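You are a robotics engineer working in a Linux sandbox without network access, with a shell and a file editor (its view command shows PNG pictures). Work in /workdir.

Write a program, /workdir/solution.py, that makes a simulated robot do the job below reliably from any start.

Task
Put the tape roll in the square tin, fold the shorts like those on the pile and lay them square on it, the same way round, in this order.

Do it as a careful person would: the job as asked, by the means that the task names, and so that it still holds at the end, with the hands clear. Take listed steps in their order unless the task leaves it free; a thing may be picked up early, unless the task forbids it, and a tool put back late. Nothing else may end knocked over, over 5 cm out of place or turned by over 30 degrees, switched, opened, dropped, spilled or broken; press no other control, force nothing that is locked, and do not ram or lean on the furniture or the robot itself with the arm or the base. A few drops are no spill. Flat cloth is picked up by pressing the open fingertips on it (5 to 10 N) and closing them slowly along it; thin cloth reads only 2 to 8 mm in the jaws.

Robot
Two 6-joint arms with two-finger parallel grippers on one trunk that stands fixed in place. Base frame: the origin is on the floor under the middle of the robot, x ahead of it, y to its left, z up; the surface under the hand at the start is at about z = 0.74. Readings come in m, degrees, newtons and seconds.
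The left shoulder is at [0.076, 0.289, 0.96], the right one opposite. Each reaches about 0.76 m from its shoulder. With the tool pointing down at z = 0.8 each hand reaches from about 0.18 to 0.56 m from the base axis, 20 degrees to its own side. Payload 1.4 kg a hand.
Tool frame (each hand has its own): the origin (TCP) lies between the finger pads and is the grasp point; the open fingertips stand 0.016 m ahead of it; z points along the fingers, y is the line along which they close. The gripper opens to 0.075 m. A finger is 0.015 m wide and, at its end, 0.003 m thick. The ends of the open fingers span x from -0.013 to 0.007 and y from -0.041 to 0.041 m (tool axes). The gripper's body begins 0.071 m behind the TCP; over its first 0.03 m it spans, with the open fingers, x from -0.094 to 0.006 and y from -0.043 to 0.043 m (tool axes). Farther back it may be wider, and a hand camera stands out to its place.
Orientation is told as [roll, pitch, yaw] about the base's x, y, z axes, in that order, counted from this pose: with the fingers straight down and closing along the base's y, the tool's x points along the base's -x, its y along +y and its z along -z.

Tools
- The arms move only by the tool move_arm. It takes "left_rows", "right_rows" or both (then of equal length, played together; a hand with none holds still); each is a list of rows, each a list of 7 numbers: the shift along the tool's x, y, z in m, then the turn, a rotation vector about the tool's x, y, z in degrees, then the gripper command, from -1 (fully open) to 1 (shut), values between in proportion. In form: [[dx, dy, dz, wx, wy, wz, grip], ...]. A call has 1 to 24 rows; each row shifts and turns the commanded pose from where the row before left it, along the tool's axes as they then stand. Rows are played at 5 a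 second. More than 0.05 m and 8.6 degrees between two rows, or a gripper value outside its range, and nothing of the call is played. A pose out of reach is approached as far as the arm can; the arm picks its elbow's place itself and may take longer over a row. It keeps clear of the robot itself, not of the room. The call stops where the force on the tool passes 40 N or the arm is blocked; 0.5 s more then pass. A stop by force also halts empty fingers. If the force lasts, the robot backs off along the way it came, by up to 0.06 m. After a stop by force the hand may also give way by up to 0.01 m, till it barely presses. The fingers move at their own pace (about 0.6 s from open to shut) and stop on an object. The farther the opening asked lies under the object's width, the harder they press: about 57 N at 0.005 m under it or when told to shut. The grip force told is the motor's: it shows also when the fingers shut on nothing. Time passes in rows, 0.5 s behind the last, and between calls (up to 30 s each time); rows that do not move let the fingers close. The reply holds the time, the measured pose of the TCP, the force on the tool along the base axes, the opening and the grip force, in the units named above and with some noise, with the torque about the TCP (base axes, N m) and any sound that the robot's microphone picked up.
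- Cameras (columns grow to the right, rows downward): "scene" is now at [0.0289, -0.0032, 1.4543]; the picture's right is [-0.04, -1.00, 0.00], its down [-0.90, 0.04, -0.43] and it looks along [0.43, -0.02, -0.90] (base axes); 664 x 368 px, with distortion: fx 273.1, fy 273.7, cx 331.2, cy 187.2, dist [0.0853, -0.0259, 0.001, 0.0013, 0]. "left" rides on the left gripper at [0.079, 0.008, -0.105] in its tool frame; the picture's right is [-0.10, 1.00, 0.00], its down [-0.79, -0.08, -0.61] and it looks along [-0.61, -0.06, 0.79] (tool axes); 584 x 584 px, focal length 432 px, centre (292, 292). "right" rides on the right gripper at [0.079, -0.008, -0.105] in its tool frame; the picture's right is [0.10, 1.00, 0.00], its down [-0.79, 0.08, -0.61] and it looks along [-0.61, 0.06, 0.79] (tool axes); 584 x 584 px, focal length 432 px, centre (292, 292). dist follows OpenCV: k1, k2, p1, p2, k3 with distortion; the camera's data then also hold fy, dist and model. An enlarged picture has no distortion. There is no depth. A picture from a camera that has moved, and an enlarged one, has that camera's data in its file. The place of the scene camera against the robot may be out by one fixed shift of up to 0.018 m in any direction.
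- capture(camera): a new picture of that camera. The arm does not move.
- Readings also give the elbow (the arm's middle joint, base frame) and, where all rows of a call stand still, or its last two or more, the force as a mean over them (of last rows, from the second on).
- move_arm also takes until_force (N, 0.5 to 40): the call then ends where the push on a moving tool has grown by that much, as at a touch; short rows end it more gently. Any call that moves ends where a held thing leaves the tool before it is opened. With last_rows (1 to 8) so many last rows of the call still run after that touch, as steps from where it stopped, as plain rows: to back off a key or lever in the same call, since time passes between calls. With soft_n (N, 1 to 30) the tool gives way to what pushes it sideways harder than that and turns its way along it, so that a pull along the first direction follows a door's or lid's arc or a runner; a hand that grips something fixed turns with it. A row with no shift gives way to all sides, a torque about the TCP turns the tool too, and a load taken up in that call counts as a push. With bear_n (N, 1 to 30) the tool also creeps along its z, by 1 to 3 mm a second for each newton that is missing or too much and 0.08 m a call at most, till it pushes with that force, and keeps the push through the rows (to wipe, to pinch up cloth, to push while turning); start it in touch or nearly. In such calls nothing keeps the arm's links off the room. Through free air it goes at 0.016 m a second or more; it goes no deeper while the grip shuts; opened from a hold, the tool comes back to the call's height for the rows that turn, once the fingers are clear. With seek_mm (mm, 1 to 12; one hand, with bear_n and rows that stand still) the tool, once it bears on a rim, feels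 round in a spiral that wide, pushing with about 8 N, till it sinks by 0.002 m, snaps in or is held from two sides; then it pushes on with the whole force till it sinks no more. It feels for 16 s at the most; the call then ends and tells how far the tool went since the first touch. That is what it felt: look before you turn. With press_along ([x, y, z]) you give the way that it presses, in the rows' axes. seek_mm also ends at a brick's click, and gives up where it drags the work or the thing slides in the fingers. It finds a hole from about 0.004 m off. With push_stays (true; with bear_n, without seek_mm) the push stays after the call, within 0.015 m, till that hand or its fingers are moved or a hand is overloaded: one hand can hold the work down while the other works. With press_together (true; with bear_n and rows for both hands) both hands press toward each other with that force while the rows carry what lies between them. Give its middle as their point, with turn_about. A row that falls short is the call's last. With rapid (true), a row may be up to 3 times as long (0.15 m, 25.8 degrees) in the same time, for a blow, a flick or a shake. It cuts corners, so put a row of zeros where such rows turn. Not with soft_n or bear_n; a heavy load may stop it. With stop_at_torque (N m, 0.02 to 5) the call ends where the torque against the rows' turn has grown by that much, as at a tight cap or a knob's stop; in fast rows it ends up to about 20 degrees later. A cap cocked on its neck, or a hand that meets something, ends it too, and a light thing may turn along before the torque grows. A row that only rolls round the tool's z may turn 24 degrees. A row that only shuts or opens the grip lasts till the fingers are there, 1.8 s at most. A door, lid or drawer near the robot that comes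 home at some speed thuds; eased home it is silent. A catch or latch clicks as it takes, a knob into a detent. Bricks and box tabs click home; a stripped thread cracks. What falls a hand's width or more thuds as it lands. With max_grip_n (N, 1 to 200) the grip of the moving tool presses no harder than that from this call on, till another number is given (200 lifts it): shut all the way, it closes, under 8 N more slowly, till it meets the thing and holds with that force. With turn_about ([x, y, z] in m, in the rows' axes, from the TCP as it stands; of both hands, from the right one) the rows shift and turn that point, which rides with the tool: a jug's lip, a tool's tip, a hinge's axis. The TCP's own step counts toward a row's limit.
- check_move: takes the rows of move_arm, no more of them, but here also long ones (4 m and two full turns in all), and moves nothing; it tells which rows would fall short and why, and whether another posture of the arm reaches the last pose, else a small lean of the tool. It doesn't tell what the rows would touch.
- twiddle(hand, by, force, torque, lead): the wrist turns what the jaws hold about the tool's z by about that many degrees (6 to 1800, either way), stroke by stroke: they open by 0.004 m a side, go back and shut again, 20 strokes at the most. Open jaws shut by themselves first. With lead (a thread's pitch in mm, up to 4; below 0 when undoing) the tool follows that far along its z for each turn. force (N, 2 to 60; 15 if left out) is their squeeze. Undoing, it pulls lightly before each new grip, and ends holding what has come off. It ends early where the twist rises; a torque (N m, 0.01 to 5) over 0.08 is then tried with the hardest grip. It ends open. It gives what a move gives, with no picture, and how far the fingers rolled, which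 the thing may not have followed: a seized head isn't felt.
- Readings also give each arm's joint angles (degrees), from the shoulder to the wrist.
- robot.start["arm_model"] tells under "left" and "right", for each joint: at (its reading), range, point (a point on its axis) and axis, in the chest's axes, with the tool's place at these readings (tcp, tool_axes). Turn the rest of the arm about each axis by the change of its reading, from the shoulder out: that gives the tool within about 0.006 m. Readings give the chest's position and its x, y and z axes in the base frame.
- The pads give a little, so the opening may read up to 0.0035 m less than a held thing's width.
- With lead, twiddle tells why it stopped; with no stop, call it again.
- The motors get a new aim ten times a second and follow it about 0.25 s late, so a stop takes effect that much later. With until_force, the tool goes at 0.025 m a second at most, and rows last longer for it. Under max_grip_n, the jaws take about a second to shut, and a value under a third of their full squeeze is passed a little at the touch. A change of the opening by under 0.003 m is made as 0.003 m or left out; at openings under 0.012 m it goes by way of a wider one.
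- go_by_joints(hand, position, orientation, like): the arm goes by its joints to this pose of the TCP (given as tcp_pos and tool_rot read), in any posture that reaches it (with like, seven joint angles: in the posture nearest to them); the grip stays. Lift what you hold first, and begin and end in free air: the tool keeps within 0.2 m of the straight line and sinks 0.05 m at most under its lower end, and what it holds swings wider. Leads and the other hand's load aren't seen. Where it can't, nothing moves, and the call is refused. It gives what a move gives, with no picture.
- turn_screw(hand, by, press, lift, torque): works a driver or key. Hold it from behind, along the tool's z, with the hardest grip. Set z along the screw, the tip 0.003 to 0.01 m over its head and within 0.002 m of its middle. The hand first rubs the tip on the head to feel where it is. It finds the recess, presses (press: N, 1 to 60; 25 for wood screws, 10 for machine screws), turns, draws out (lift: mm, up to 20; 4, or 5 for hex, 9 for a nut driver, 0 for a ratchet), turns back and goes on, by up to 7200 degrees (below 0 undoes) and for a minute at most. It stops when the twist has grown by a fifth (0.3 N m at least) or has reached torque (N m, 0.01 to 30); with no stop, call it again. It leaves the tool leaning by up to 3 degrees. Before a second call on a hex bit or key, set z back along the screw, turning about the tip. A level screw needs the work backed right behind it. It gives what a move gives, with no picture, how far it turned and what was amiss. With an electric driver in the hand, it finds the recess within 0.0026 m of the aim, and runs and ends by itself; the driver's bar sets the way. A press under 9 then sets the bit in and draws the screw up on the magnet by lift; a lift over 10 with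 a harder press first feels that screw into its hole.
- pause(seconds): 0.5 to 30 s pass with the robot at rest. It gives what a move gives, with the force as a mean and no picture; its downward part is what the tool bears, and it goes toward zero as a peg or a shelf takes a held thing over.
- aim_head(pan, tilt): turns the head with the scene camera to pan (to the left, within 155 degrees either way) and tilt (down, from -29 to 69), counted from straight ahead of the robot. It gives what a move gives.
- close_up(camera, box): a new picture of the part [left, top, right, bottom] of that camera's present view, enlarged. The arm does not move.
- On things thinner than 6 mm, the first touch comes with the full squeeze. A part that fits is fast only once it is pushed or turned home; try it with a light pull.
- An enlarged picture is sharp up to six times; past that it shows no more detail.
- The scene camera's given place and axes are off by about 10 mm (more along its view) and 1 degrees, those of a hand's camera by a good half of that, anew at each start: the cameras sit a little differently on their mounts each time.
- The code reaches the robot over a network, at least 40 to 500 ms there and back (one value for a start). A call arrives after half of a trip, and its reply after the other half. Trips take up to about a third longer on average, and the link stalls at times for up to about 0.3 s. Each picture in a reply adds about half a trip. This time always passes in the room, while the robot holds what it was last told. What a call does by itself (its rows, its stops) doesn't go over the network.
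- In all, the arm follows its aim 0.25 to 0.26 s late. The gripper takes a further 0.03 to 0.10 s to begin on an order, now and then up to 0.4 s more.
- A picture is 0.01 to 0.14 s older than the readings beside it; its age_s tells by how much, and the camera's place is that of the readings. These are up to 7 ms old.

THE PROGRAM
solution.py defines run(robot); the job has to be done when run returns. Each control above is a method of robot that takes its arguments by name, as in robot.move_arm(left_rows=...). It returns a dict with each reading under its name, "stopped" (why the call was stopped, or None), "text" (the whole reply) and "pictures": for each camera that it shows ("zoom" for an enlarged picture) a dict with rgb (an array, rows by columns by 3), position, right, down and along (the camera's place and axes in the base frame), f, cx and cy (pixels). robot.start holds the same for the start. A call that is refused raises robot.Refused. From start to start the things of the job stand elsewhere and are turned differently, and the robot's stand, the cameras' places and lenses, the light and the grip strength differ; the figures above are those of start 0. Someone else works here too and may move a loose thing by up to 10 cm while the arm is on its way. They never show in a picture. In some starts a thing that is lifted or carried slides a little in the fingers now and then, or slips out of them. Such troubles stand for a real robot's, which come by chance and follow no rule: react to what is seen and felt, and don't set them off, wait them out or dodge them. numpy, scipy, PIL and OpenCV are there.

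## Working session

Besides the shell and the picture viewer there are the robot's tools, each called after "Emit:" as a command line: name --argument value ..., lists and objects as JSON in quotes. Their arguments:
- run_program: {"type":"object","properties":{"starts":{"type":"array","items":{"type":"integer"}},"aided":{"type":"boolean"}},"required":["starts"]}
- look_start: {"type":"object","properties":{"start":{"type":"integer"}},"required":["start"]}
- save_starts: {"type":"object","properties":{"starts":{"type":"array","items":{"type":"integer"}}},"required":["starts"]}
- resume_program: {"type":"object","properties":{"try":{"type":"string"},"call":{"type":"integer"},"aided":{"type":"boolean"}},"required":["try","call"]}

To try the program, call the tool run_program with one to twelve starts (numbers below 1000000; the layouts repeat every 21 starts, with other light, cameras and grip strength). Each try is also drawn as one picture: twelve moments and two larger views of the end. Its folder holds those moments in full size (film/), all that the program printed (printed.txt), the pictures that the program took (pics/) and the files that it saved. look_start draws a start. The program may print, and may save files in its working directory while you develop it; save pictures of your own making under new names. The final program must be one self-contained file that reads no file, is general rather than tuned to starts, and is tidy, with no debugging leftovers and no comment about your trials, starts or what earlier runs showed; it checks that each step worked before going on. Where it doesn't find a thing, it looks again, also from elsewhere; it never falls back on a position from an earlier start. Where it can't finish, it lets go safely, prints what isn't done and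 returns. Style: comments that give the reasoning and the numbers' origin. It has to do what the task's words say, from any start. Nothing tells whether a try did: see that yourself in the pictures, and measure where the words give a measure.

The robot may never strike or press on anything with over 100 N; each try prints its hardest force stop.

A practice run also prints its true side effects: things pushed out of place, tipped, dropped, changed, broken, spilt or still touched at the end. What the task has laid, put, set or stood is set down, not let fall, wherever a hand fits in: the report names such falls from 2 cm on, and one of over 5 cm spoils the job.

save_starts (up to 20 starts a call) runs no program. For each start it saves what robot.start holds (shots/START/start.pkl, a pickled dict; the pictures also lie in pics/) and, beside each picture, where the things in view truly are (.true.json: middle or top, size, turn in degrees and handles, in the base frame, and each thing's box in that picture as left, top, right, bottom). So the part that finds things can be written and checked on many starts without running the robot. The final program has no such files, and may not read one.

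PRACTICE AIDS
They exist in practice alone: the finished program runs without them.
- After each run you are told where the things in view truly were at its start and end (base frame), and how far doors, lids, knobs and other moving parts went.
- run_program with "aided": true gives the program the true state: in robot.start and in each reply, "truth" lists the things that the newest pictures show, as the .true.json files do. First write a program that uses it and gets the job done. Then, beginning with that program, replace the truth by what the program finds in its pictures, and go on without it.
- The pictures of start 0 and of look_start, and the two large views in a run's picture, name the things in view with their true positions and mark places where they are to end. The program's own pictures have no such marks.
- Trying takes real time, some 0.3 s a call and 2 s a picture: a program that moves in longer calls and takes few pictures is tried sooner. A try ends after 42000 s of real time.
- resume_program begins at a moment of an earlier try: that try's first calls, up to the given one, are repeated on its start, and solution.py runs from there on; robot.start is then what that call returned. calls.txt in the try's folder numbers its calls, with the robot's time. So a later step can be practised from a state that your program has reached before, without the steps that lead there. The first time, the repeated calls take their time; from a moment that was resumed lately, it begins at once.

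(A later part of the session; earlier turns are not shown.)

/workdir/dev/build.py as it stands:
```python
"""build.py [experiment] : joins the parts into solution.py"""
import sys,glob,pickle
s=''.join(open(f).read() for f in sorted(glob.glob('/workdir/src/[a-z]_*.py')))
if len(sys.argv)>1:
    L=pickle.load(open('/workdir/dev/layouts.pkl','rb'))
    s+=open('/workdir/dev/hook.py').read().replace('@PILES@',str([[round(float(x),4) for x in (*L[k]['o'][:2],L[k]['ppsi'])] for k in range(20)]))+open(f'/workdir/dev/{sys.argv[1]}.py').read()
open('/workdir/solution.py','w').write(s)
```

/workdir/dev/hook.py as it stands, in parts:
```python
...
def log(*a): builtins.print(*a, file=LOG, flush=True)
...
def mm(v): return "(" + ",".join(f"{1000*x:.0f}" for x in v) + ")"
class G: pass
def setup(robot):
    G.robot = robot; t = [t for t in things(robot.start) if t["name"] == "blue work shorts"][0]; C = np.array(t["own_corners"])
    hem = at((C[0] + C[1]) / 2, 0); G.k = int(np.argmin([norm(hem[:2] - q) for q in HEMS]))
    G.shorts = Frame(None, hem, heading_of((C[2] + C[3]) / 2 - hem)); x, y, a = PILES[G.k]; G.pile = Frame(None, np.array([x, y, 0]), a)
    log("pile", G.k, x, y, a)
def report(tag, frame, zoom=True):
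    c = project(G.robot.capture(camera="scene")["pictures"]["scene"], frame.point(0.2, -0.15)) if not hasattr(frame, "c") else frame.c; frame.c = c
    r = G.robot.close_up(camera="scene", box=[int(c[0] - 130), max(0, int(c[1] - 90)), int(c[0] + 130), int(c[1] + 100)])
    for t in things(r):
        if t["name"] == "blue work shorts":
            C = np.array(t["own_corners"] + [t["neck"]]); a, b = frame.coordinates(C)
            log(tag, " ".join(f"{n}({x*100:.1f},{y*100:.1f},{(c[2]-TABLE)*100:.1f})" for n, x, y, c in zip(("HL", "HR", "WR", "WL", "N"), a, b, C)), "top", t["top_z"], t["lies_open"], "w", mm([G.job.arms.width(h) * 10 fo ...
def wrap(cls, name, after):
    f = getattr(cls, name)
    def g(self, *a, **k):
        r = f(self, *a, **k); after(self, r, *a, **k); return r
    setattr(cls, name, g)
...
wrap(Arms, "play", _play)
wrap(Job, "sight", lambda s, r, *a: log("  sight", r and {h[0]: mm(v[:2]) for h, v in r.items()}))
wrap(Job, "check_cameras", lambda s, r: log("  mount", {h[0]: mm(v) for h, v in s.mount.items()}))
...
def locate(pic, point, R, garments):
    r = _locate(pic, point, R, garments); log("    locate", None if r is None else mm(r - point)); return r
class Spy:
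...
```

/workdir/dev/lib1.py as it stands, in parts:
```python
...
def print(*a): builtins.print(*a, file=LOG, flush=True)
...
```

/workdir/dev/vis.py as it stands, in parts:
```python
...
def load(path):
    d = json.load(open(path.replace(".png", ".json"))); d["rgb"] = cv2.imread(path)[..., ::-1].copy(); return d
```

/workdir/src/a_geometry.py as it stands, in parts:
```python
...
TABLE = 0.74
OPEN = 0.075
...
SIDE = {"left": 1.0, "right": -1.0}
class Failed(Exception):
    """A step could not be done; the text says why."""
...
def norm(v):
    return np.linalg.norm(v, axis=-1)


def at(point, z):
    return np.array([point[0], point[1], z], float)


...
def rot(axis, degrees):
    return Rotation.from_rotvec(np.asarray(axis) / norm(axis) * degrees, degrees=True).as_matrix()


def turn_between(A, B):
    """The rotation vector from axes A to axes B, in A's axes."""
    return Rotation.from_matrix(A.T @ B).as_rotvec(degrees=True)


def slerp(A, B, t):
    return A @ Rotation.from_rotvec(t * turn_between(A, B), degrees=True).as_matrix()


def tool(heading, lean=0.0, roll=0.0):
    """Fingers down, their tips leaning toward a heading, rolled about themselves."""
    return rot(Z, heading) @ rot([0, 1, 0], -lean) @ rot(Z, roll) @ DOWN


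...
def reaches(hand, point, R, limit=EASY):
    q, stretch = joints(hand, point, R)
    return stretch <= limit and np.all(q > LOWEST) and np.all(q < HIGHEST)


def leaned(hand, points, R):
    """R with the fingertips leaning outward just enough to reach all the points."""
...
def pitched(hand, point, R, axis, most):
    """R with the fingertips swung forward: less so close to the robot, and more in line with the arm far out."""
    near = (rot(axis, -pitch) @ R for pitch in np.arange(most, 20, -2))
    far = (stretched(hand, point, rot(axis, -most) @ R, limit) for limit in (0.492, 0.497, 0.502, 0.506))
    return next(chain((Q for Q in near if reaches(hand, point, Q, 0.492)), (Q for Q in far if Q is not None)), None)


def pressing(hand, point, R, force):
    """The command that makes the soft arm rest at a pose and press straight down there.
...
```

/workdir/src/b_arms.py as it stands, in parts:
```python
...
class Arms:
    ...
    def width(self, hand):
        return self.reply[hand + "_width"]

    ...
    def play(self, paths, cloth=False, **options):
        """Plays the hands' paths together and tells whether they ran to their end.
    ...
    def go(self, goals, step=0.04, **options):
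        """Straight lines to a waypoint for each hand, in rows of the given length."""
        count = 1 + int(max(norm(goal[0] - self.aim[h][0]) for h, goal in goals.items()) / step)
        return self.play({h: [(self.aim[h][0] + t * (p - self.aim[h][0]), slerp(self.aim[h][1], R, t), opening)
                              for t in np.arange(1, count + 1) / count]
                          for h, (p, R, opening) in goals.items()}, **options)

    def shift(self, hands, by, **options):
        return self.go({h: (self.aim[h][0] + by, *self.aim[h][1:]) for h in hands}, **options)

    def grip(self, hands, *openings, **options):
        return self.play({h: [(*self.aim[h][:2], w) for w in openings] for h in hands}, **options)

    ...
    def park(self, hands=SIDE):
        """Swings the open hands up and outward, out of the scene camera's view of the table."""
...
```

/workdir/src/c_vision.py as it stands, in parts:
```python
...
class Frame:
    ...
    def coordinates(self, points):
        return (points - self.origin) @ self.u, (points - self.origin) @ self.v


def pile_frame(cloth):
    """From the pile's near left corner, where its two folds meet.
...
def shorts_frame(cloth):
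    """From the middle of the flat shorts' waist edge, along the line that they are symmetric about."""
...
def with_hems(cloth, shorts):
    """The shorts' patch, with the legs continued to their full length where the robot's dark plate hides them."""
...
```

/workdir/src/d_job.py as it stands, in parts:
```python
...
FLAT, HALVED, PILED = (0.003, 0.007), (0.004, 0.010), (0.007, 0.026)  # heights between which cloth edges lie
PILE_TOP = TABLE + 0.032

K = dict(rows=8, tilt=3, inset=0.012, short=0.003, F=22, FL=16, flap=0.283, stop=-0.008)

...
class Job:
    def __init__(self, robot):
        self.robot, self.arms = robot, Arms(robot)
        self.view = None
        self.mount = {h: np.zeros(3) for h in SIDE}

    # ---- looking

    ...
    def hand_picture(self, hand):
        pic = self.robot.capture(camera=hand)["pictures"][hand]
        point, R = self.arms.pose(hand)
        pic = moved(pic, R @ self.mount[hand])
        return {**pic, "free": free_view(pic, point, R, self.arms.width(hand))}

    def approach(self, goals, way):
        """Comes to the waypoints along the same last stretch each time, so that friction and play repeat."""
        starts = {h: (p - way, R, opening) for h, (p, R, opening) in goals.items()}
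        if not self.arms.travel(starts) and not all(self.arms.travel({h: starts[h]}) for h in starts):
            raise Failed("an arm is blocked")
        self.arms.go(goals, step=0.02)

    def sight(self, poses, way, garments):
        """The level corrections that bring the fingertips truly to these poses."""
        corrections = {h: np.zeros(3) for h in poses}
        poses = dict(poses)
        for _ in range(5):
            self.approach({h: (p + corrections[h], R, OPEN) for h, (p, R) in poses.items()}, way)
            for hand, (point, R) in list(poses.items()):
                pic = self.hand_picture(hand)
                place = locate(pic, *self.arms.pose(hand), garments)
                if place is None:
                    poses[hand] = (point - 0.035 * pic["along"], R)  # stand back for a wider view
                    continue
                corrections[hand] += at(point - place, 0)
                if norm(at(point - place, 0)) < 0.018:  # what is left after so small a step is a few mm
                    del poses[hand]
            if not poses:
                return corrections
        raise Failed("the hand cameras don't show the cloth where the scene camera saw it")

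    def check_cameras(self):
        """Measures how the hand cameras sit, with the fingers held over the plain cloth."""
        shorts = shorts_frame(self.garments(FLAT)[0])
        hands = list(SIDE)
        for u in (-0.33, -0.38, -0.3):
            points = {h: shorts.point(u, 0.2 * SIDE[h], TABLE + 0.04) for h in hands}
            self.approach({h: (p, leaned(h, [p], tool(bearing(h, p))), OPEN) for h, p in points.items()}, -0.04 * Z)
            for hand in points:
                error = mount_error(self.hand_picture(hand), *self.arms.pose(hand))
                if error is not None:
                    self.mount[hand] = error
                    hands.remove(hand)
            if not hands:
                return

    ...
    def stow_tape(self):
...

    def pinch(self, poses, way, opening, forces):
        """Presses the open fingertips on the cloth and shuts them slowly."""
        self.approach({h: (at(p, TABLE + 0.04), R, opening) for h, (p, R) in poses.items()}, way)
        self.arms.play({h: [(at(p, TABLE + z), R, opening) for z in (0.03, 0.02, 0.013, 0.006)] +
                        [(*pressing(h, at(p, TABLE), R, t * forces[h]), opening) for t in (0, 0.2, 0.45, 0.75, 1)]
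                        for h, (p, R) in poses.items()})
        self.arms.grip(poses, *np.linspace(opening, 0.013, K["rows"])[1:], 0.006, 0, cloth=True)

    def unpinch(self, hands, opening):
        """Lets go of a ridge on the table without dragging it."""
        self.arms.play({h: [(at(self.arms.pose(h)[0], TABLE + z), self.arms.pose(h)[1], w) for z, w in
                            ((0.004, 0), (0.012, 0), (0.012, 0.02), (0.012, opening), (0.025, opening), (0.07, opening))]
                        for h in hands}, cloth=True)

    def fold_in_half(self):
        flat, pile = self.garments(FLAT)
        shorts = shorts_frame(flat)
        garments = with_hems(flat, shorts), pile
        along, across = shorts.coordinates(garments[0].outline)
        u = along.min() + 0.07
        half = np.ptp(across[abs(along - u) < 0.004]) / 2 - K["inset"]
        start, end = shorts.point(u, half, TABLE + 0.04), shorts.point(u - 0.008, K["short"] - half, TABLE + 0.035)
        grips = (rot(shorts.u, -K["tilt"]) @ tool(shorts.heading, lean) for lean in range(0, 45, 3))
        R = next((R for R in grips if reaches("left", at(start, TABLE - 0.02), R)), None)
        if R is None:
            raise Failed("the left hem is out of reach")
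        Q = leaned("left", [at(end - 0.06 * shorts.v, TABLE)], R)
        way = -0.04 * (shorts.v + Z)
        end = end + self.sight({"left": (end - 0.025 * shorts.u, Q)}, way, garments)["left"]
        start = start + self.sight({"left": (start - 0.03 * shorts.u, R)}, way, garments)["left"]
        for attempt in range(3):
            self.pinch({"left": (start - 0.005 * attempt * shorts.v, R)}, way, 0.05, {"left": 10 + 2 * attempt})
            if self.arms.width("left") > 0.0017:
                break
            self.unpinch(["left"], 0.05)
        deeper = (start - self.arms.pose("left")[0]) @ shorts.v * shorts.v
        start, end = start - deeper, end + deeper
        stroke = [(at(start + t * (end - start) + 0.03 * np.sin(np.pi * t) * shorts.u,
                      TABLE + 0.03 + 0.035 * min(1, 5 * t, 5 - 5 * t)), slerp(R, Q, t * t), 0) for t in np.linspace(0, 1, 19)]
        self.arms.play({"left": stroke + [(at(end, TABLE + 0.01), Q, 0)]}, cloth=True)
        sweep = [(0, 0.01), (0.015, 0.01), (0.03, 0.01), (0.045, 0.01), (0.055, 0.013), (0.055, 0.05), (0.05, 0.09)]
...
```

View /workdir/m0.png

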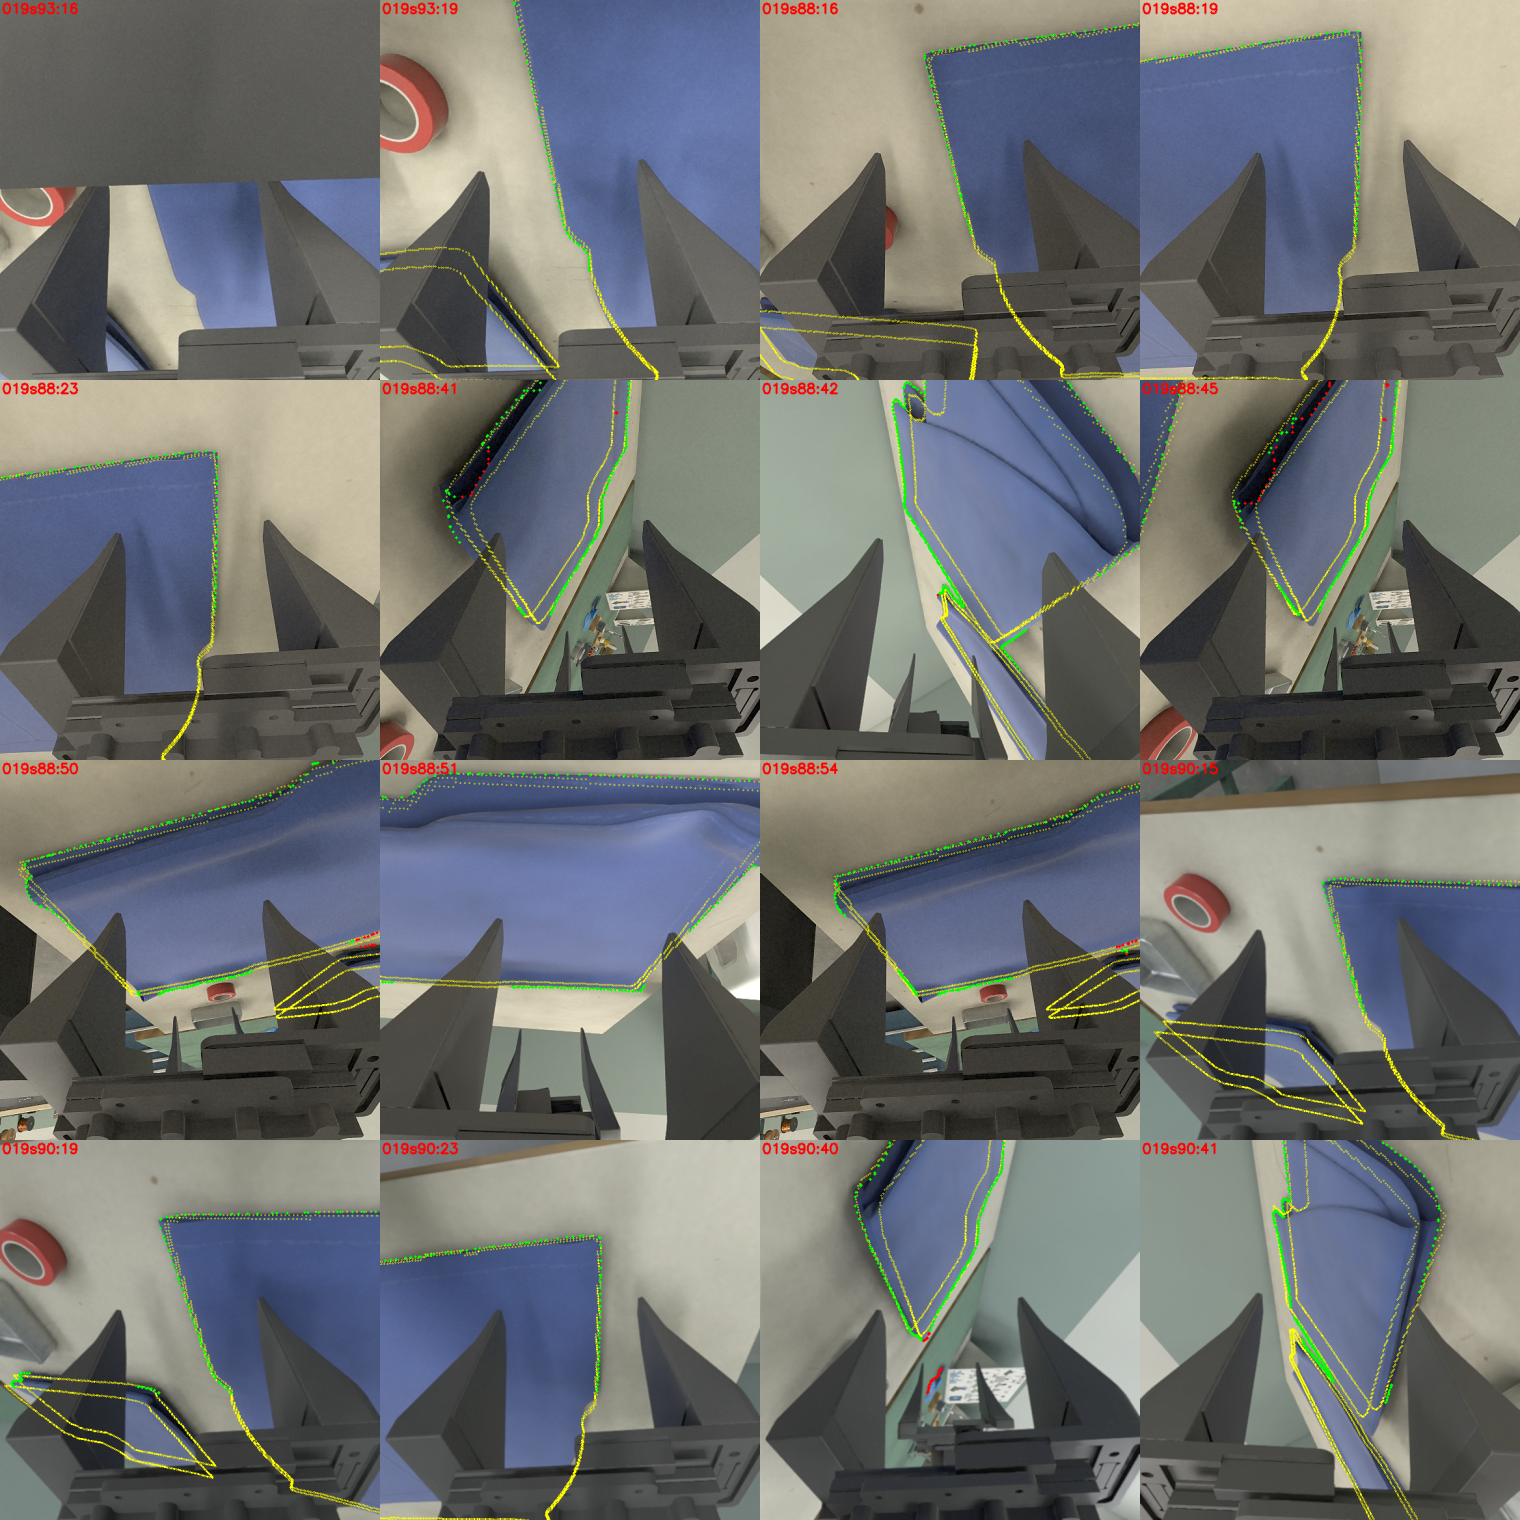

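```bash
cd /workdir && python - <<'E'
s=open('src/d_job.py').read()
a=s.index('    def sight(');b=s.index('    def check_cameras')
s=s[:a]+'''    def sight(self, poses, offsets, way, garments):
        """The commands that bring the hands truly to these poses, found by looking from this far off them."""
        views = {h: p + offsets[h] for h, (p, _) in poses.items()}
        shifts, turns = {h: np.zeros(3) for h in poses}, {h: np.eye(3) for h in poses}
        for attempt in range(6):
            for h in views:
                views[h][0] += max(0, PLATE + 0.015 - (views[h] + poses[h][1] @ CAMERA)[0])
            self.approach({h: (p + shifts[h], turns[h] @ poses[h][1], OPEN) for h, p in views.items()}, way)
            for h in list(views):
                pic = self.hand_picture(h)
                true = locate(pic, *self.arms.pose(h), garments)
                if true is None:
                    views[h] = views[h] - 0.03 * pic["along"]  # stand back for a wider view
                    continue
                point, R, _ = self.arms.aim[h]
                shifts[h], turns[h] = point - true[0], R @ true[1].T
                self.misread[h] = self.arms.pose(h)[0] - true[0]
                if norm(views[h] - true[0]) < 0.014 + 0.003 * attempt:  # what is left after so small a step is a few mm
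                    del views[h]
            if not views:
                return {h: (p + shifts[h], turns[h] @ R) for h, (p, R) in poses.items()}
        raise Failed("the hand cameras don't show the cloth where the scene camera saw it")

'''+s[b:]
s=s.replace('''        self.mount = {h: np.zeros(3) for h in SIDE}
''','''        self.mount = {h: np.zeros(3) for h in SIDE}
        self.misread = {}  # each hand's reading less its true place, at its last sighting
''')
s=s.replace('PILE_TOP = TABLE + 0.032\n','PILE_TOP = TABLE + 0.032\nCAMERA = np.array([0.082, 0, -0.121])  # a hand\'s camera from its fingertips, in the tool\'s axes\n')
s=s.replace('K = dict(rows=8, tilt=3, inset=0.012, short=0.003, F=22, FL=16, flap=0.283, stop=-0.008)','''THROW = [(-0.22, 0.32), (-0.09, 0.28), (0, 0.32), (0, 0.175), (0, 0.05)]

K = dict(rows=8, tilt=3, inset=0.012, short=0.003, F=22, FL=16, flap=0.28, stop=0.002, inr=0.04, inl=0.045, side=0, wiggle=0)''')
a=s.index('    def pinch(')
s=s[:a]+'''    def pinch(self, poses, way, opening, forces):
        """Presses the open fingertips on the cloth and shuts them slowly."""
        self.approach({h: (p + 0.04 * Z, R, opening) for h, (p, R) in poses.items()}, way)
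        self.arms.play({h: [(p + z * Z, R, opening) for z in (0.03, 0.02, 0.013, 0.006)] +
                        [(*pressing(h, p, R, t * forces[h]), opening) for t in (0, 0.2, 0.45, 0.75, 1)]
                        for h, (p, R) in poses.items()})
        self.arms.grip(poses, *np.linspace(opening, 0.013, K["rows"])[1:], 0.006, 0, cloth=True)

    def unpinch(self, hands, opening):
        """Lets go of a ridge on the table without dragging it."""
        steps = (0.004, 0), (0.012, 0), (0.012, 0.02), (0.012, opening), (0.025, opening), (0.07, opening)
        self.arms.play({h: [(self.arms.pose(h)[0] + z * Z, self.arms.pose(h)[1], w) for z, w in steps] for h in hands}, cloth=True)

    def fold_in_half(self):
        flat, pile = self.garments(FLAT)
        shorts = shorts_frame(flat)
        garments = with_hems(flat, shorts), pile
        along, across = shorts.coordinates(garments[0].outline)
        u = along.min() + 0.07
        half = np.ptp(across[abs(along - u) < 0.004]) / 2 - K["inset"]
        start, end = shorts.point(u, half), shorts.point(u - 0.012, K["short"] - half)
        grips = (rot(shorts.u, -K["tilt"]) @ tool(shorts.heading, lean) for lean in range(0, 45, 3))
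        R = next((R for R in grips if reaches("left", start - 0.02 * Z, R)), None)
        if R is None:
            raise Failed("the left hem is out of reach")
        Q = leaned("left", [end - 0.06 * shorts.v], R)
        way, offset = -0.04 * (shorts.v + Z), {"left": 0.04 * Z - 0.028 * shorts.u}
        end, Q = self.sight({"left": (end, Q)}, offset, way, garments)["left"]
        start, R = self.sight({"left": (start, R)}, offset, way, garments)["left"]
        for attempt in range(3):
            self.pinch({"left": (start - 0.005 * attempt * shorts.v, R)}, way, 0.05, {"left": 10 + 2 * attempt})
            if self.arms.width("left") > 0.0017:
                break
            self.unpinch(["left"], 0.05)
        deeper = (start - self.arms.pose("left")[0]) @ shorts.v * shorts.v
        start, end = start - deeper, end + deeper
        stroke = [(start + t * (end - start) + 0.03 * np.sin(np.pi * t) * shorts.u + (0.03 + 0.035 * min(1, 5 * t, 5 - 5 * t)) * Z,
                   slerp(R, Q, t * t), 0) for t in np.linspace(0, 1, 19)]
        self.arms.play({"left": stroke + [(end + 0.01 * Z, Q, 0)]}, cloth=True)
        sweep = [(0, 0.01), (0.015, 0.01), (0.03, 0.01), (0.045, 0.01), (0.055, 0.013), (0.055, 0.05), (0.05, 0.09)]
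        self.arms.play({"left": [(end - s * shorts.v + z * Z, Q, 0.03) for s, z in sweep]}, cloth=True)
        return shorts

    def take_up(self, shorts):
        halved, pile = self.garments(HALVED)
        garments = with_hems(halved, shorts), pile
        pile = pile_frame(pile)
        along, across = shorts.coordinates(garments[0].outline)
        u = -K["flap"]
        fold, seam = across[abs(along - u - 0.05) < 0.02].max(), across[abs(along - u - 0.02) < 0.004].min()
        points = {"left": shorts.point(u, fold - K["inl"]), "right": shorts.point(u, seam + K["inr"])}
        stances = sorted(((yaw, lean) for yaw in range(0, 46, 5) for lean in range(26, 39, 2)), key=lambda s: 1.5 * s[0] + s[1])
        holds = {}
        for h, p in points.items():
            grips = (tool(shorts.heading - SIDE[h] * (90 - yaw), lean) for yaw, lean in stances)
            holds[h] = (p, next(R for R in grips if reaches(h, p, R, 0.5)))
        ends = {h: (pile.point(K["stop"], 0.004 + shorts.coordinates(p)[1] - fold, PILE_TOP),
                    rot(Z, pile.heading - shorts.heading) @ R) for h, (p, R) in holds.items()}
        offsets = {h: 0.02 * pile.u + 0.045 * SIDE[h] * pile.v + 0.05 * Z for h in SIDE}
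        self.sight({h: (p, pitched(h, p + 0.02 * pile.u, R, pile.v, 55)) for h, (p, R) in ends.items()},
                   offsets, -0.04 * (pile.u + Z), garments)
        ends = {h: (p + self.misread[h], R) for h, (p, R) in ends.items()}
        self.arms.shift(SIDE, 0.06 * Z)
        way = 0.03 * shorts.v - 0.04 * Z
        holds = self.sight(holds, {h: 0.04 * SIDE[h] * shorts.v - 0.1 * shorts.u + 0.06 * Z for h in SIDE}, way, garments)
        thin = SIDE
        for attempt in range(3):
            if attempt:
                self.unpinch(thin, OPEN)
            self.pinch({h: holds[h] for h in thin}, way, OPEN, {"left": K["FL"] + 4 * attempt, "right": K["F"] + 3 * attempt})
            thin = [h for h in SIDE if self.arms.width(h) < 0.0053]
            if not thin:
                break
        self.arms.go({h: (p + 0.08 * Z, R, 0) for h, (p, R) in holds.items()}, step=0.03, cloth=True)
        return pile, ends

    def spread(self, pile, ends):
        offsets = {h: K["side"] * pile.v for h in SIDE}

        def pose(hand, ahead, height):
            point = ends[hand][0] + offsets[hand] + ahead * pile.u + height * Z
            return point, pitched(hand, point, ends[hand][1], pile.v, np.interp(height, [0.02, 0.12], [55, 70])), 0

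        least = max(0.14, 0.57 - norm((ends["left"][0] + ends["right"][0])[:2] / 2) + 0.1)
        far = next(s for s in np.arange(min(least, 0.22), -0.1, -0.005)
                   if all(pose(h, s + ahead, height)[1] is not None for h in SIDE for ahead, height in THROW[::-1]))
        swing = {h: [pose(h, far + ahead, height) for ahead, height in THROW] for h in SIDE}
        for h in SIDE:
            R = swing[h][-2][1]
            swing[h] = [(p, R if reaches(h, p, R) else Q, 0) for p, Q, _ in swing[h][:-1]] + swing[h][-1:]
        paths = {}
        for h in SIDE:
            (p, R, _), (q, Q, _) = self.arms.aim[h], swing[h][0]
            paths[h] = [(at(p + (q - p) * t ** 2.5, p[2] + (q[2] - p[2]) * min(1, 1.6 * t)), slerp(R, Q, min(1, 1.4 * t)), 0)
                        for t in np.sin(np.linspace(0, np.pi / 2, 19)[1:])]
        self.arms.play(paths, cloth=True)
        self.robot.pause(seconds=0.5)
        self.note("hang")
        self.arms.play({h: swing[h][1:] for h in SIDE}, cloth=True, rapid=True)
        self.note(f"landed {far:.3f}")
        offsets = {h: 0.006 * SIDE[h] * pile.v + (self.arms.aim[h][0] - self.arms.pose(h)[0]) * Z for h in SIDE}
        if K["side"] or K["wiggle"]:
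            self.arms.go({h: (self.arms.aim[h][0] * [1, 1, 0] + pose(h, far, 0.028)[0] * Z - 0.015 * pile.u, pose(h, far - 0.015, 0.028)[1], 0) for h in SIDE}, step=0.015, cloth=True)
            self.arms.shift(SIDE, (K["wiggle"] - K["side"]) * pile.v - 0.015 * pile.u, step=0.015, cloth=True)
            self.note("slid")
        self.arms.go({h: pose(h, 0.04, 0.024) for h in SIDE}, step=0.015, cloth=True)
        self.note("mid")
        lag = {h: ends[h][0] + 0.04 * pile.u + 0.024 * Z - self.arms.pose(h)[0] for h in SIDE}
        log("   lag", *[mm([x @ pile.u, x @ pile.v, x[2]]) for x in lag.values()])
        apart = (lag["left"] - lag["right"]) @ pile.v / 2
        offsets = {h: offsets[h] + lag[h] - SIDE[h] * apart * pile.v for h in SIDE}
        self.arms.go({h: pose(h, 0, 0.018) for h in SIDE}, step=0.01, cloth=True)
        lag = {h: ends[h][0] + 0.018 * Z - self.arms.pose(h)[0] for h in SIDE}
        log("   lag", *[mm([x @ pile.u, x @ pile.v, x[2]]) for x in lag.values()])

    def note(self, tag):
        pass

    def let_go(self):
        self.arms.grip(SIDE, 0.025)
        self.arms.play({h: [(p + s * (Z - R[:, 2]), R, opening) for s in (0.01, 0.024, 0.04, 0.07)]
                        for h, (p, R, opening) in self.arms.aim.items()}, cloth=True)
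'''
open('src/d_job.py','w').write(s)
s=open('dev/hook.py').read()
s=s.replace('''wrap(Job, "sight", lambda s, r, *a: log("  sight", r and {h[0]: mm(v[:2]) for h, v in r.items()}))''','''wrap(Job, "sight", lambda s, r, P, *a: log("  sight", *[h[0] + mm(p - P[h][0]) + mm(P[h][1] @ turn_between(P[h][1], R) / 1000) for h, (p, R) in r.items()]))''').replace("mm(r - point)","mm(r[0] - point)")
open('dev/hook.py','w').write(s)
E
cat dev/dry2.py; python -c "
import pickle,numpy as np
L=pickle.load(open('/workdir/dev/layouts.pkl','rb'))
for k in range(20):
    o=L[k]['o'];a=np.radians(L[k]['ppsi']); m=o[:2]+0.14*np.array([np.sin(a),-np.cos(a)]); print(k,o[:2].round(2),round(L[k]['ppsi']),round(np.linalg.norm(m),2),end=' | ')"
```

```text
"""dry run of solution.py with a perfect robot and faked hand vision"""
import sys, json, pickle, glob, numpy as np, cv2
ns={}; exec(compile(open('solution.py').read(),'solution.py','exec'),ns)
from scipy.spatial.transform import Rotation as Rot
def balls(h,p,R):
    g=ns; q,_=g['joints'](h,p+g['tip'](R),R); out,ac=g['axes'](q[0]); up,fo,li=(g['rot'](ac,-r)@out for r in (90-q[1],103.76-q[1]-q[2],90-q[1]-q[2]-q[3]))
    S=g['base'](h)+0.02*out; E=S+0.264*up; W=E+0.2522*fo; V=W+0.074*li; t=np.linspace(0,1,8)[:,None]; T=lambda x,z:p+R@[x,0,z]
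    return [(n,a+t*(b-a),r) for n,a,b,r in (('up',S,E,.045),('fore',E,W,.035),('wr',W,V,.04),('j6',V,T(-.044,-.11),.035),('body',T(-.075,-.085),T(-.01,-.085),.025),('cam',T(0,-.1),T(.079,-.105),.015))]
def gap(A,B): return min((round(float(np.linalg.norm(a[:,None]-b,axis=2).min()-r-s),3),n,m) for n,a,r in balls('left',*A) for m,b,s in balls('right',*B))
class Fake:
    class Refused(Exception): pass
    def __init__(s,k):
        s.start=pickle.load(open(f'shots/{k}/start.pkl','rb')); s.start['truth']=json.load(open(f'shots/{k}/pics/000_scene.true.json'))['things']
        s.start['pictures']['scene']=pickle.load(open(f'runs/013_start{k}/data.pkl','rb'))['park','scene']['pic'] if k>7 else pickle.load(open(f'runs/003_start{k+21}/views.pkl','rb'))['scene']['pictures']['scene']
        s.r=dict(s.start); s.t=0; s.n=0; s.bad=[]; s.gaps={}
        s.P={h:(np.array(s.r[h+'_tcp_pos']),Rot.from_euler('xyz',s.r[h+'_tool_rot'],degrees=True).as_matrix()@ns['DOWN']) for h in ('left','right')}
    def move_arm(s,left_rows=None,right_rows=None,rapid=False,**kw):
        k=3 if rapid else 1; s.r=dict(s.r); s.n+=1; tr={h:[s.P[h]]*24 for h in s.P}
        for h,rows in (('left',left_rows),('right',right_rows)):
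            if not rows: continue
            assert len(rows)<=24; p,R=s.P[h]
            for i,r in enumerate(rows):
                assert np.linalg.norm(r[:3])<=0.05*k and np.linalg.norm(r[3:6])<=8.6*k and -1<=r[6]<=1,r
                p=p+R@r[:3]; R=R@Rot.from_rotvec(r[3:6],degrees=True).as_matrix()
                tr[h][i]=(p,R); q,L=ns['joints'](h,p+ns['tip'](R),R)
                if L>0.514 or (abs(q[3:])>[88,88,118]).any():
                    import traceback; s.bad.append((h[0],[f.name for f in traceback.extract_stack() if f.name not in ('g','play','move_arm','run','<module>')][-3:],round(L,3),q[3:].round()))
            s.P[h]=(p,R); s.r[h+'_tcp_pos']=list(p); s.r[h+'_tool_rot']=list(Rot.from_matrix(R@ns['DOWN']).as_euler('xyz',degrees=True)); n=len(rows)
            if kw.get('max_grip_n'): s.tape=kw['max_grip_n']<100
            s.r[h+'_width']=max(0.049 if s.__dict__.get('tape') else 0.008,(1-rows[-1][6])*0.0375)
        import traceback; w='/'.join([f.name for f in traceback.extract_stack() if f.name not in ('g','play','move_arm','run','<module>')][:2])
        s.gaps[w]=min([s.gaps.get(w,(1,))]+[gap(tr['left'][i],tr['right'][i])+(i,n) for i in range(n)])
        s.t+=0.2*n+0.8; s.r['time']=s.t
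        return s.r
    def __getattr__(s,n): return lambda **kw: s.r
J=ns['Job']; ns['locate']=lambda pic,p,R,g:p+SH; ns['mount_error']=lambda *a:np.zeros(3); J.centre_over=lambda s,f:True
ft=ns['find_tape']; pt=J.place_tape; pi=J.pinch
def place(s,tin): pt(s,tin); ns['find_tape']=lambda pic,**k: tin[0]
def pinch(s,poses,*a,**k):
    r=pi(s,poses,*a,**k); pic=F.r['pictures']['scene']
    if not F.__dict__.get('half'):
        F.half=True; f=ns['shorts_frame'](max(ns['cloths'](pic,0.003,0.007),key=lambda c:c.area)); pic['rgb']=pic['rgb'].copy()
        cv2.fillPoly(pic['rgb'],[ns['project'](pic,[f.point(a,b) for a,b in ((0.05,0.005),(0.05,0.4),(-0.55,0.4),(-0.55,0.005))]).astype(np.int32)],(150,145,125))
    return r
J.place_tape=place; J.pinch=pinch
for k in sys.argv[2:] or range(20):
    SH=np.array(eval(sys.argv[1])); ns['find_tape']=ft; F=Fake(int(k)); ns['run'](F); print(k,'t',round(F.t),'calls',F.n,len(F.bad),{str(b[:2]):b[2:] for b in F.bad} or '',{k:v for k,v in F.gaps.items() if v[0]<0.045} or '')
0 [ 0.54 -0.18] 3 0.63 | 1 [ 0.49 -0.08] 0 0.54 | 2 [ 0.42 -0.13] 0 0.5 | 3 [ 0.46 -0.17] 3 0.56 | 4 [ 0.57 -0.04] -11 0.57 | 5 [ 0.49 -0.05] -14 0.49 | 6 [ 0.52 -0.22] 16 0.66 | 7 [ 0.57 -0.01] 11 0.62 | 8 [0.59 0.03] 13 0.63 | 9 [ 0.35 -0.22] 11 0.52 | 10 [ 0.47 -0.11] 7 0.54 | 11 [ 0.46 -0.06] 12 0.53 | 12 [ 0.65 -0.05] -15 0.64 | 13 [ 0.43 -0.19] 21 0.58 | 14 [ 0.48 -0.14] 11 0.57 | 15 [ 0.42 -0.25] 5 0.59 | 16 [ 0.42 -0.16] -3 0.51 | 17 [ 0.44 -0.14] 1 0.52 | 18 [ 0.48 -0.15] 8 0.58 | 19 [0.64 0.03] 3 0.66 | 
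```

```bash
cd /workdir && python - <<'E'
s=open('src/d_job.py').read()
s=s.replace('''        least = max(0.14, 0.57 - norm((ends["left"][0] + ends["right"][0])[:2] / 2) + 0.1)
''','').replace('np.arange(min(least, 0.22), -0.1','np.arange(0.21, -0.1')
open('src/d_job.py','w').write(s)
s=open('dev/dry2.py').read().replace("lambda pic,p,R,g:p+SH","lambda pic,p,R,g:(p+SH,R)"); open('dev/dry2.py','w').write(s)
E
cat > dev/e5.py <<'E'
def run(robot):
    setup(robot); k = G.k; G.job = job = Job(Spy(robot))
    K.update(side=(0, -0.04, 0)[k % 3], wiggle=(0, 0, 0.04)[k % 3], inr=(0.04, 0.028)[k % 2])
    log("variant", K["side"], K["wiggle"], K["inr"])
    job.check_cameras()
    job.stow_tape()
    for _ in range(2):
        shorts = job.fold_in_half(); job.arms.park(); report("folded", G.shorts)
        if job.garments(HALVED)[0].area < 0.2: break
    pile, ends = job.take_up(shorts)
    log("  lifted", mm([job.arms.width(h) * 10 for h in SIDE]))
    Job.note = lambda s, tag: log("  hang", mm([job.arms.width(h) * 10 for h in SIDE])) if tag == "hang" else report(tag, G.pile)
    job.spread(pile, ends)
    job.let_go(); job.arms.park(); report("end", G.pile)
E
python dev/build.py e5 && time python dev/dry2.py "0,0,0" 2>&1 | cut -c1-250
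```

```text
0 t 98 calls 44 0  
1 t 102 calls 46 0  
2 t 101 calls 45 0  
3 t 101 calls 44 0  
4 t 100 calls 46 0  
5 t 100 calls 45 0  
6 t 96 calls 44 0  
7 t 100 calls 46 0  
8 t 100 calls 46 0  
9 t 99 calls 43 0  {'let_go': (0.043, 'wr', 'up', 4, 5)}
10 t 102 calls 46 0  
11 t 100 calls 45 0  
12 t 95 calls 44 0  
13 t 103 calls 46 0  
14 t 101 calls 46 0  
15 t 100 calls 44 0  
16 t 101 calls 46 0  
17 t 101 calls 45 0  
18 t 97 calls 44 0  
19 t 99 calls 46 0  
real	1m32.029s
user	1m27.865s
sys	0m6.418s
```

Emit:
run_program --starts '[105,106,107,108,110,113,114,117,118,120,121,124]' --aided true

```text
start 105: the program ran to its end; ended at 150 s after 81 calls; force stops 0; side effects: none; picture: runs/021_start105/film.png
truly, at the start (base frame, m): tape roll middle [0.384, -0.188, 0.749], turned -75.0 degrees; tin top [0.383, -0.368, 0.744], turned -93.0 degrees; blue work shorts middle [0.534, 0.186, 0.743], its own corners (two of the hem, then the upper outer ends) [[0.312, 0.514, 0.747], [0.281, -0.119, 0.746], [0.765, -0.025, 0.747], [0.784, 0.368, 0.751]], the middle of its top edge [0.776, 0.174, 0.742], 100% lying open; square tin middle [0.383, -0.368, 0.755], turned -93.0 degrees; folded work shorts middle [0.675, -0.322, 0.764], turned -88.0 degrees; folded work shorts middle [0.669, -0.332, 0.748], turned -90.0 degrees
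truly, at the end (base frame, m): tape roll middle [0.385, -0.367, 0.753], turned -140.0 degrees; tin top [0.383, -0.368, 0.744], turned -93.0 degrees; blue work shorts middle [0.648, -0.316, 0.782], its own corners (two of the hem, then the upper outer ends) [[0.674, -0.45, 0.774], [0.718, -0.483, 0.775], [0.825, -0.363, 0.773], [0.796, -0.36, 0.792]], the middle of its top edge [0.79, -0.172, 0.786], 32% lying open; square tin middle [0.383, -0.368, 0.755], turned -93.0 degrees

start 106: the program ran to its end; ended at 144 s after 90 calls; force stops 0; side effects: none; picture: runs/021_start106/film.png
truly, at the start (base frame, m): tape roll middle [0.308, -0.116, 0.749], turned 5.0 degrees; tin top [0.36, -0.309, 0.744], turned -92.0 degrees; blue work shorts middle [0.507, 0.245, 0.743], its own corners (two of the hem, then the upper outer ends) [[0.283, 0.572, 0.747], [0.255, -0.061, 0.746], [0.74, 0.036, 0.747], [0.756, 0.429, 0.751]], the middle of its top edge [0.749, 0.234, 0.742], 100% lying open; square tin middle [0.36, -0.309, 0.755], turned -92.0 degrees; folded work shorts middle [0.621, -0.23, 0.764], turned -90.0 degrees; folded work shorts middle [0.614, -0.242, 0.748], turned -93.0 degrees
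truly, at the end (base frame, m): tape roll middle [0.356, -0.312, 0.753], turned -1.0 degrees; tin top [0.36, -0.309, 0.744], turned -92.0 degrees; blue work shorts middle [0.593, -0.226, 0.781], its own corners (two of the hem, then the upper outer ends) [[0.663, -0.393, 0.765], [0.676, -0.394, 0.781], [0.752, -0.282, 0.775], [0.73, -0.276, 0.793]], the middle of its top edge [0.733, -0.089, 0.787], 31% lying open; square tin middle [0.36, -0.309, 0.755], turned -92.0 degrees

start 107: the program ran to its end; ended at 182 s after 129 calls; force stops 0; side effects: none; picture: runs/021_start107/film.png
truly, at the start (base frame, m): tape roll middle [0.365, -0.108, 0.749], turned -81.0 degrees; tin top [0.263, -0.305, 0.744], turned -103.0 degrees; blue work shorts middle [0.507, 0.214, 0.743], its own corners (two of the hem, then the upper outer ends) [[0.345, 0.576, 0.747], [0.205, -0.043, 0.746], [0.699, -0.033, 0.747], [0.785, 0.351, 0.751]], the middle of its top edge [0.743, 0.161, 0.742], 100% lying open; square tin middle [0.263, -0.305, 0.755], turned -103.0 degrees; folded work shorts middle [0.55, -0.284, 0.764], turned -90.0 degrees; folded work shorts middle [0.546, -0.289, 0.748], turned -93.0 degrees
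truly, at the end (base frame, m): tape roll middle [0.267, -0.307, 0.753], turned -101.0 degrees; tin top [0.263, -0.305, 0.744], turned -103.0 degrees; blue work shorts middle [0.533, -0.28, 0.783], its own corners (two of the hem, then the upper outer ends) [[0.579, -0.434, 0.773], [0.594, -0.437, 0.778], [0.7, -0.326, 0.768], [0.676, -0.329, 0.786]], the middle of its top edge [0.68, -0.141, 0.795], 32% lying open; front end shield middle [0.24, -0.864, 0.754], turned -103.0 degrees; square tin middle [0.263, -0.305, 0.755], turned -103.0 degrees; blue fan middle [0.375, -0.856, 0.748], turned -103.0 degrees

start 108: the program ran to its end; ended at 170 s after 105 calls; force stops 0; side effects: none; picture: runs/021_start108/film.png
truly, at the start (base frame, m): tape roll middle [0.3, -0.24, 0.749], turned 80.0 degrees; tin top [0.298, -0.38, 0.744], turned -93.0 degrees; blue work shorts middle [0.451, 0.173, 0.743], its own corners (two of the hem, then the upper outer ends) [[0.231, 0.503, 0.747], [0.197, -0.131, 0.746], [0.682, -0.038, 0.747], [0.703, 0.354, 0.751]], the middle of its top edge [0.693, 0.16, 0.742], 100% lying open; square tin middle [0.298, -0.38, 0.755], turned -93.0 degrees; folded work shorts middle [0.597, -0.317, 0.764], turned -87.0 degrees; folded work shorts middle [0.592, -0.326, 0.748], turned -89.0 degrees
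truly, at the end (base frame, m): tape roll middle [0.3, -0.376, 0.753], turned 5.0 degrees; tin top [0.298, -0.379, 0.744], turned -93.0 degrees; blue work shorts middle [0.579, -0.313, 0.782], its own corners (two of the hem, then the upper outer ends) [[0.64, -0.476, 0.764], [0.669, -0.467, 0.775], [0.747, -0.359, 0.774], [0.723, -0.357, 0.795]], the middle of its top edge [0.719, -0.173, 0.794], 32% lying open; square tin middle [0.298, -0.379, 0.755], turned -93.0 degrees

start 110: the program ran to its end; ended at 124 s after 81 calls; force stops 0; side effects: none; picture: runs/021_start110/film.png
truly, at the start (base frame, m): tape roll middle [0.34, -0.171, 0.749], turned -3.0 degrees; tin top [0.303, -0.283, 0.744], turned -93.0 degrees; blue work shorts middle [0.451, 0.271, 0.743], its own corners (two of the hem, then the upper outer ends) [[0.228, 0.599, 0.747], [0.199, -0.035, 0.746], [0.683, 0.062, 0.747], [0.701, 0.455, 0.751]], the middle of its top edge [0.693, 0.26, 0.742], 100% lying open; square tin middle [0.303, -0.283, 0.755], turned -93.0 degrees; folded work shorts middle [0.58, -0.226, 0.764], turned -104.0 degrees; folded work shorts middle [0.576, -0.228, 0.748], turned -107.0 degrees
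truly, at the end (base frame, m): tape roll middle [0.298, -0.286, 0.753], turned -34.0 degrees; tin top [0.303, -0.283, 0.744], turned -93.0 degrees; blue work shorts middle [0.556, -0.205, 0.782], its own corners (two of the hem, then the upper outer ends) [[0.576, -0.367, 0.76], [0.589, -0.383, 0.768], [0.703, -0.297, 0.761], [0.682, -0.299, 0.786]], the middle of its top edge [0.735, -0.116, 0.795], 31% lying open; front end shield middle [0.378, -0.837, 0.754], turned -93.0 degrees; square tin middle [0.303, -0.283, 0.755], turned -93.0 degrees

start 113: the program ran to its end; ended at 144 s after 100 calls; force stops 0; side effects: none; picture: runs/021_start113/film.png
truly, at the start (base frame, m): tape roll middle [0.397, -0.056, 0.749], turned 12.0 degrees; tin top [0.491, -0.241, 0.744], turned -76.0 degrees; blue work shorts middle [0.477, 0.333, 0.743], its own corners (two of the hem, then the upper outer ends) [[0.171, 0.584, 0.747], [0.322, -0.032, 0.746], [0.759, 0.198, 0.747], [0.665, 0.579, 0.751]], the middle of its top edge [0.712, 0.39, 0.742], 100% lying open; square tin middle [0.491, -0.241, 0.755], turned -76.0 degrees
truly, at the end (base frame, m): tape roll middle [0.49, -0.246, 0.753], turned -25.0 degrees; tin top [0.491, -0.241, 0.744], turned -76.0 degrees; blue work shorts middle [0.721, -0.077, 0.782], its own corners (two of the hem, then the upper outer ends) [[0.761, -0.174, 0.773], [0.834, -0.202, 0.774], [0.897, -0.098, 0.777], [0.871, -0.126, 0.784]], the middle of its top edge [0.854, 0.064, 0.801], 31% lying open

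start 114: the program ran to its end; ended at 137 s after 84 calls; force stops 0; side effects: none; picture: runs/021_start114/film.png
truly, at the start (base frame, m): tape roll middle [0.24, -0.218, 0.749], turned -35.0 degrees; tin top [0.25, -0.324, 0.744], turned -4.0 degrees; blue work shorts middle [0.425, 0.165, 0.743], its own corners (two of the hem, then the upper outer ends) [[0.2, 0.491, 0.747], [0.174, -0.143, 0.746], [0.658, -0.043, 0.747], [0.673, 0.349, 0.751]], the middle of its top edge [0.666, 0.155, 0.742], 100% lying open; square tin middle [0.25, -0.324, 0.755], turned -4.0 degrees; folded work shorts middle [0.508, -0.341, 0.764], turned -79.0 degrees; folded work shorts middle [0.504, -0.346, 0.748], turned -81.0 degrees
truly, at the end (base frame, m): tape roll middle [0.25, -0.326, 0.753], turned -84.0 degrees; tin top [0.25, -0.324, 0.744], turned -4.0 degrees; blue work shorts middle [0.491, -0.346, 0.781], its own corners (two of the hem, then the upper outer ends) [[0.569, -0.494, 0.764], [0.597, -0.487, 0.774], [0.655, -0.389, 0.762], [0.647, -0.391, 0.782]], the middle of its top edge [0.634, -0.203, 0.793], 32% lying open; square tin middle [0.25, -0.324, 0.755], turned -4.0 degrees

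start 117: the program ran to its end; ended at 146 s after 91 calls; force stops 0; side effects: none; picture: runs/021_start117/film.png
truly, at the start (base frame, m): tape roll middle [0.346, -0.155, 0.749], turned 104.0 degrees; tin top [0.469, -0.322, 0.744], turned -85.0 degrees; blue work shorts middle [0.543, 0.247, 0.743], its own corners (two of the hem, then the upper outer ends) [[0.278, 0.542, 0.747], [0.334, -0.09, 0.746], [0.801, 0.07, 0.747], [0.766, 0.462, 0.751]], the middle of its top edge [0.784, 0.268, 0.742], 100% lying open; square tin middle [0.469, -0.322, 0.755], turned -85.0 degrees
truly, at the end (base frame, m): tape roll middle [0.469, -0.32, 0.753], turned 38.0 degrees; tin top [0.469, -0.322, 0.744], turned -85.0 degrees; blue work shorts middle [0.7, -0.21, 0.791], its own corners (two of the hem, then the upper outer ends) [[0.701, -0.304, 0.774], [0.709, -0.332, 0.774], [0.844, -0.302, 0.776], [0.831, -0.303, 0.79]], the middle of its top edge [0.873, -0.115, 0.784], 26% lying open; square tin middle [0.469, -0.322, 0.755], turned -85.0 degrees

start 118: the program ran to its end; ended at 214 s after 119 calls; force stops 0; side effects: none; picture: runs/021_start118/film.png
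truly, at the start (base frame, m): tape roll middle [0.353, -0.149, 0.749], turned -175.0 degrees; tin top [0.352, -0.365, 0.744], turned -85.0 degrees; blue work shorts middle [0.431, 0.203, 0.743], its own corners (two of the hem, then the upper outer ends) [[0.169, 0.501, 0.747], [0.219, -0.132, 0.746], [0.688, 0.024, 0.747], [0.656, 0.416, 0.751]], the middle of its top edge [0.672, 0.222, 0.742], 100% lying open; square tin middle [0.352, -0.365, 0.755], turned -85.0 degrees; folded work shorts middle [0.61, -0.281, 0.764], turned -69.0 degrees; folded work shorts middle [0.605, -0.285, 0.748], turned -72.0 degrees
truly, at the end (base frame, m): tape roll middle [0.353, -0.381, 0.753], turned 145.0 degrees; tin top [0.355, -0.366, 0.744], turned -86.0 degrees; blue work shorts middle [0.599, -0.244, 0.784], its own corners (two of the hem, then the upper outer ends) [[0.729, -0.38, 0.753], [0.675, -0.296, 0.773], [0.733, -0.17, 0.756], [0.737, -0.271, 0.801]], the middle of its top edge [0.658, -0.097, 0.786], 33% lying open; square tin middle [0.355, -0.366, 0.755], turned -86.0 degrees

start 120: the program ran to its end; ended at 126 s after 93 calls; force stops 0; side effects: none; picture: runs/021_start120/film.png
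truly, at the start (base frame, m): tape roll middle [0.337, -0.26, 0.749], turned 36.0 degrees; tin top [0.278, -0.398, 0.744], turned -103.0 degrees; blue work shorts middle [0.525, 0.119, 0.743], its own corners (two of the hem, then the upper outer ends) [[0.366, 0.482, 0.747], [0.221, -0.136, 0.746], [0.715, -0.129, 0.747], [0.804, 0.253, 0.751]], the middle of its top edge [0.761, 0.064, 0.742], 100% lying open; square tin middle [0.278, -0.398, 0.755], turned -103.0 degrees; folded work shorts middle [0.564, -0.389, 0.764], turned -85.0 degrees; folded work shorts middle [0.557, -0.39, 0.748], turned -88.0 degrees
truly, at the end (base frame, m): tape roll middle [0.278, -0.398, 0.753], turned -37.0 degrees; tin top [0.278, -0.398, 0.744], turned -103.0 degrees; blue work shorts middle [0.539, -0.386, 0.782], its own corners (two of the hem, then the upper outer ends) [[0.611, -0.535, 0.773], [0.633, -0.54, 0.777], [0.709, -0.426, 0.776], [0.687, -0.424, 0.79]], the middle of its top edge [0.681, -0.252, 0.806], 32% lying open; square tin middle [0.278, -0.398, 0.755], turned -103.0 degrees

start 121: the program ran to its end; ended at 135 s after 89 calls; force stops 0; side effects: none; picture: runs/021_start121/film.png
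truly, at the start (base frame, m): tape roll middle [0.304, -0.264, 0.749], turned 5.0 degrees; tin top [0.284, -0.401, 0.744], turned -94.0 degrees; blue work shorts middle [0.449, 0.148, 0.743], its own corners (two of the hem, then the upper outer ends) [[0.236, 0.483, 0.747], [0.188, -0.15, 0.746], [0.675, -0.068, 0.747], [0.704, 0.324, 0.751]], the middle of its top edge [0.69, 0.13, 0.742], 100% lying open; square tin middle [0.284, -0.401, 0.755], turned -94.0 degrees; folded work shorts middle [0.541, -0.319, 0.764], turned -93.0 degrees; folded work shorts middle [0.532, -0.333, 0.748], turned -96.0 degrees
truly, at the end (base frame, m): tape roll middle [0.287, -0.403, 0.753], turned -19.0 degrees; tin top [0.284, -0.401, 0.744], turned -94.0 degrees; blue work shorts middle [0.523, -0.315, 0.782], its own corners (two of the hem, then the upper outer ends) [[0.557, -0.482, 0.764], [0.586, -0.491, 0.778], [0.676, -0.386, 0.774], [0.668, -0.361, 0.79]], the middle of its top edge [0.68, -0.188, 0.78], 33% lying open; square tin middle [0.284, -0.401, 0.755], turned -94.0 degrees

start 124: the program ran to its end; ended at 166 s after 100 calls; force stops 0; side effects: none; picture: runs/021_start124/film.png
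truly, at the start (base frame, m): tape roll middle [0.459, -0.12, 0.749], turned 123.0 degrees; tin top [0.455, -0.255, 0.744], turned -85.0 degrees; blue work shorts middle [0.532, 0.313, 0.743], its own corners (two of the hem, then the upper outer ends) [[0.268, 0.609, 0.747], [0.321, -0.023, 0.746], [0.789, 0.135, 0.747], [0.756, 0.527, 0.751]], the middle of its top edge [0.773, 0.333, 0.742], 100% lying open; square tin middle [0.455, -0.255, 0.755], turned -85.0 degrees
truly, at the end (base frame, m): tape roll middle [0.458, -0.264, 0.753], turned 130.0 degrees; tin top [0.455, -0.255, 0.744], turned -85.0 degrees; blue work shorts middle [0.744, -0.111, 0.781], its own corners (two of the hem, then the upper outer ends) [[0.805, -0.27, 0.77], [0.808, -0.286, 0.772], [0.913, -0.151, 0.776], [0.884, -0.174, 0.783]], the middle of its top edge [0.894, 0.018, 0.799], 32% lying open
```

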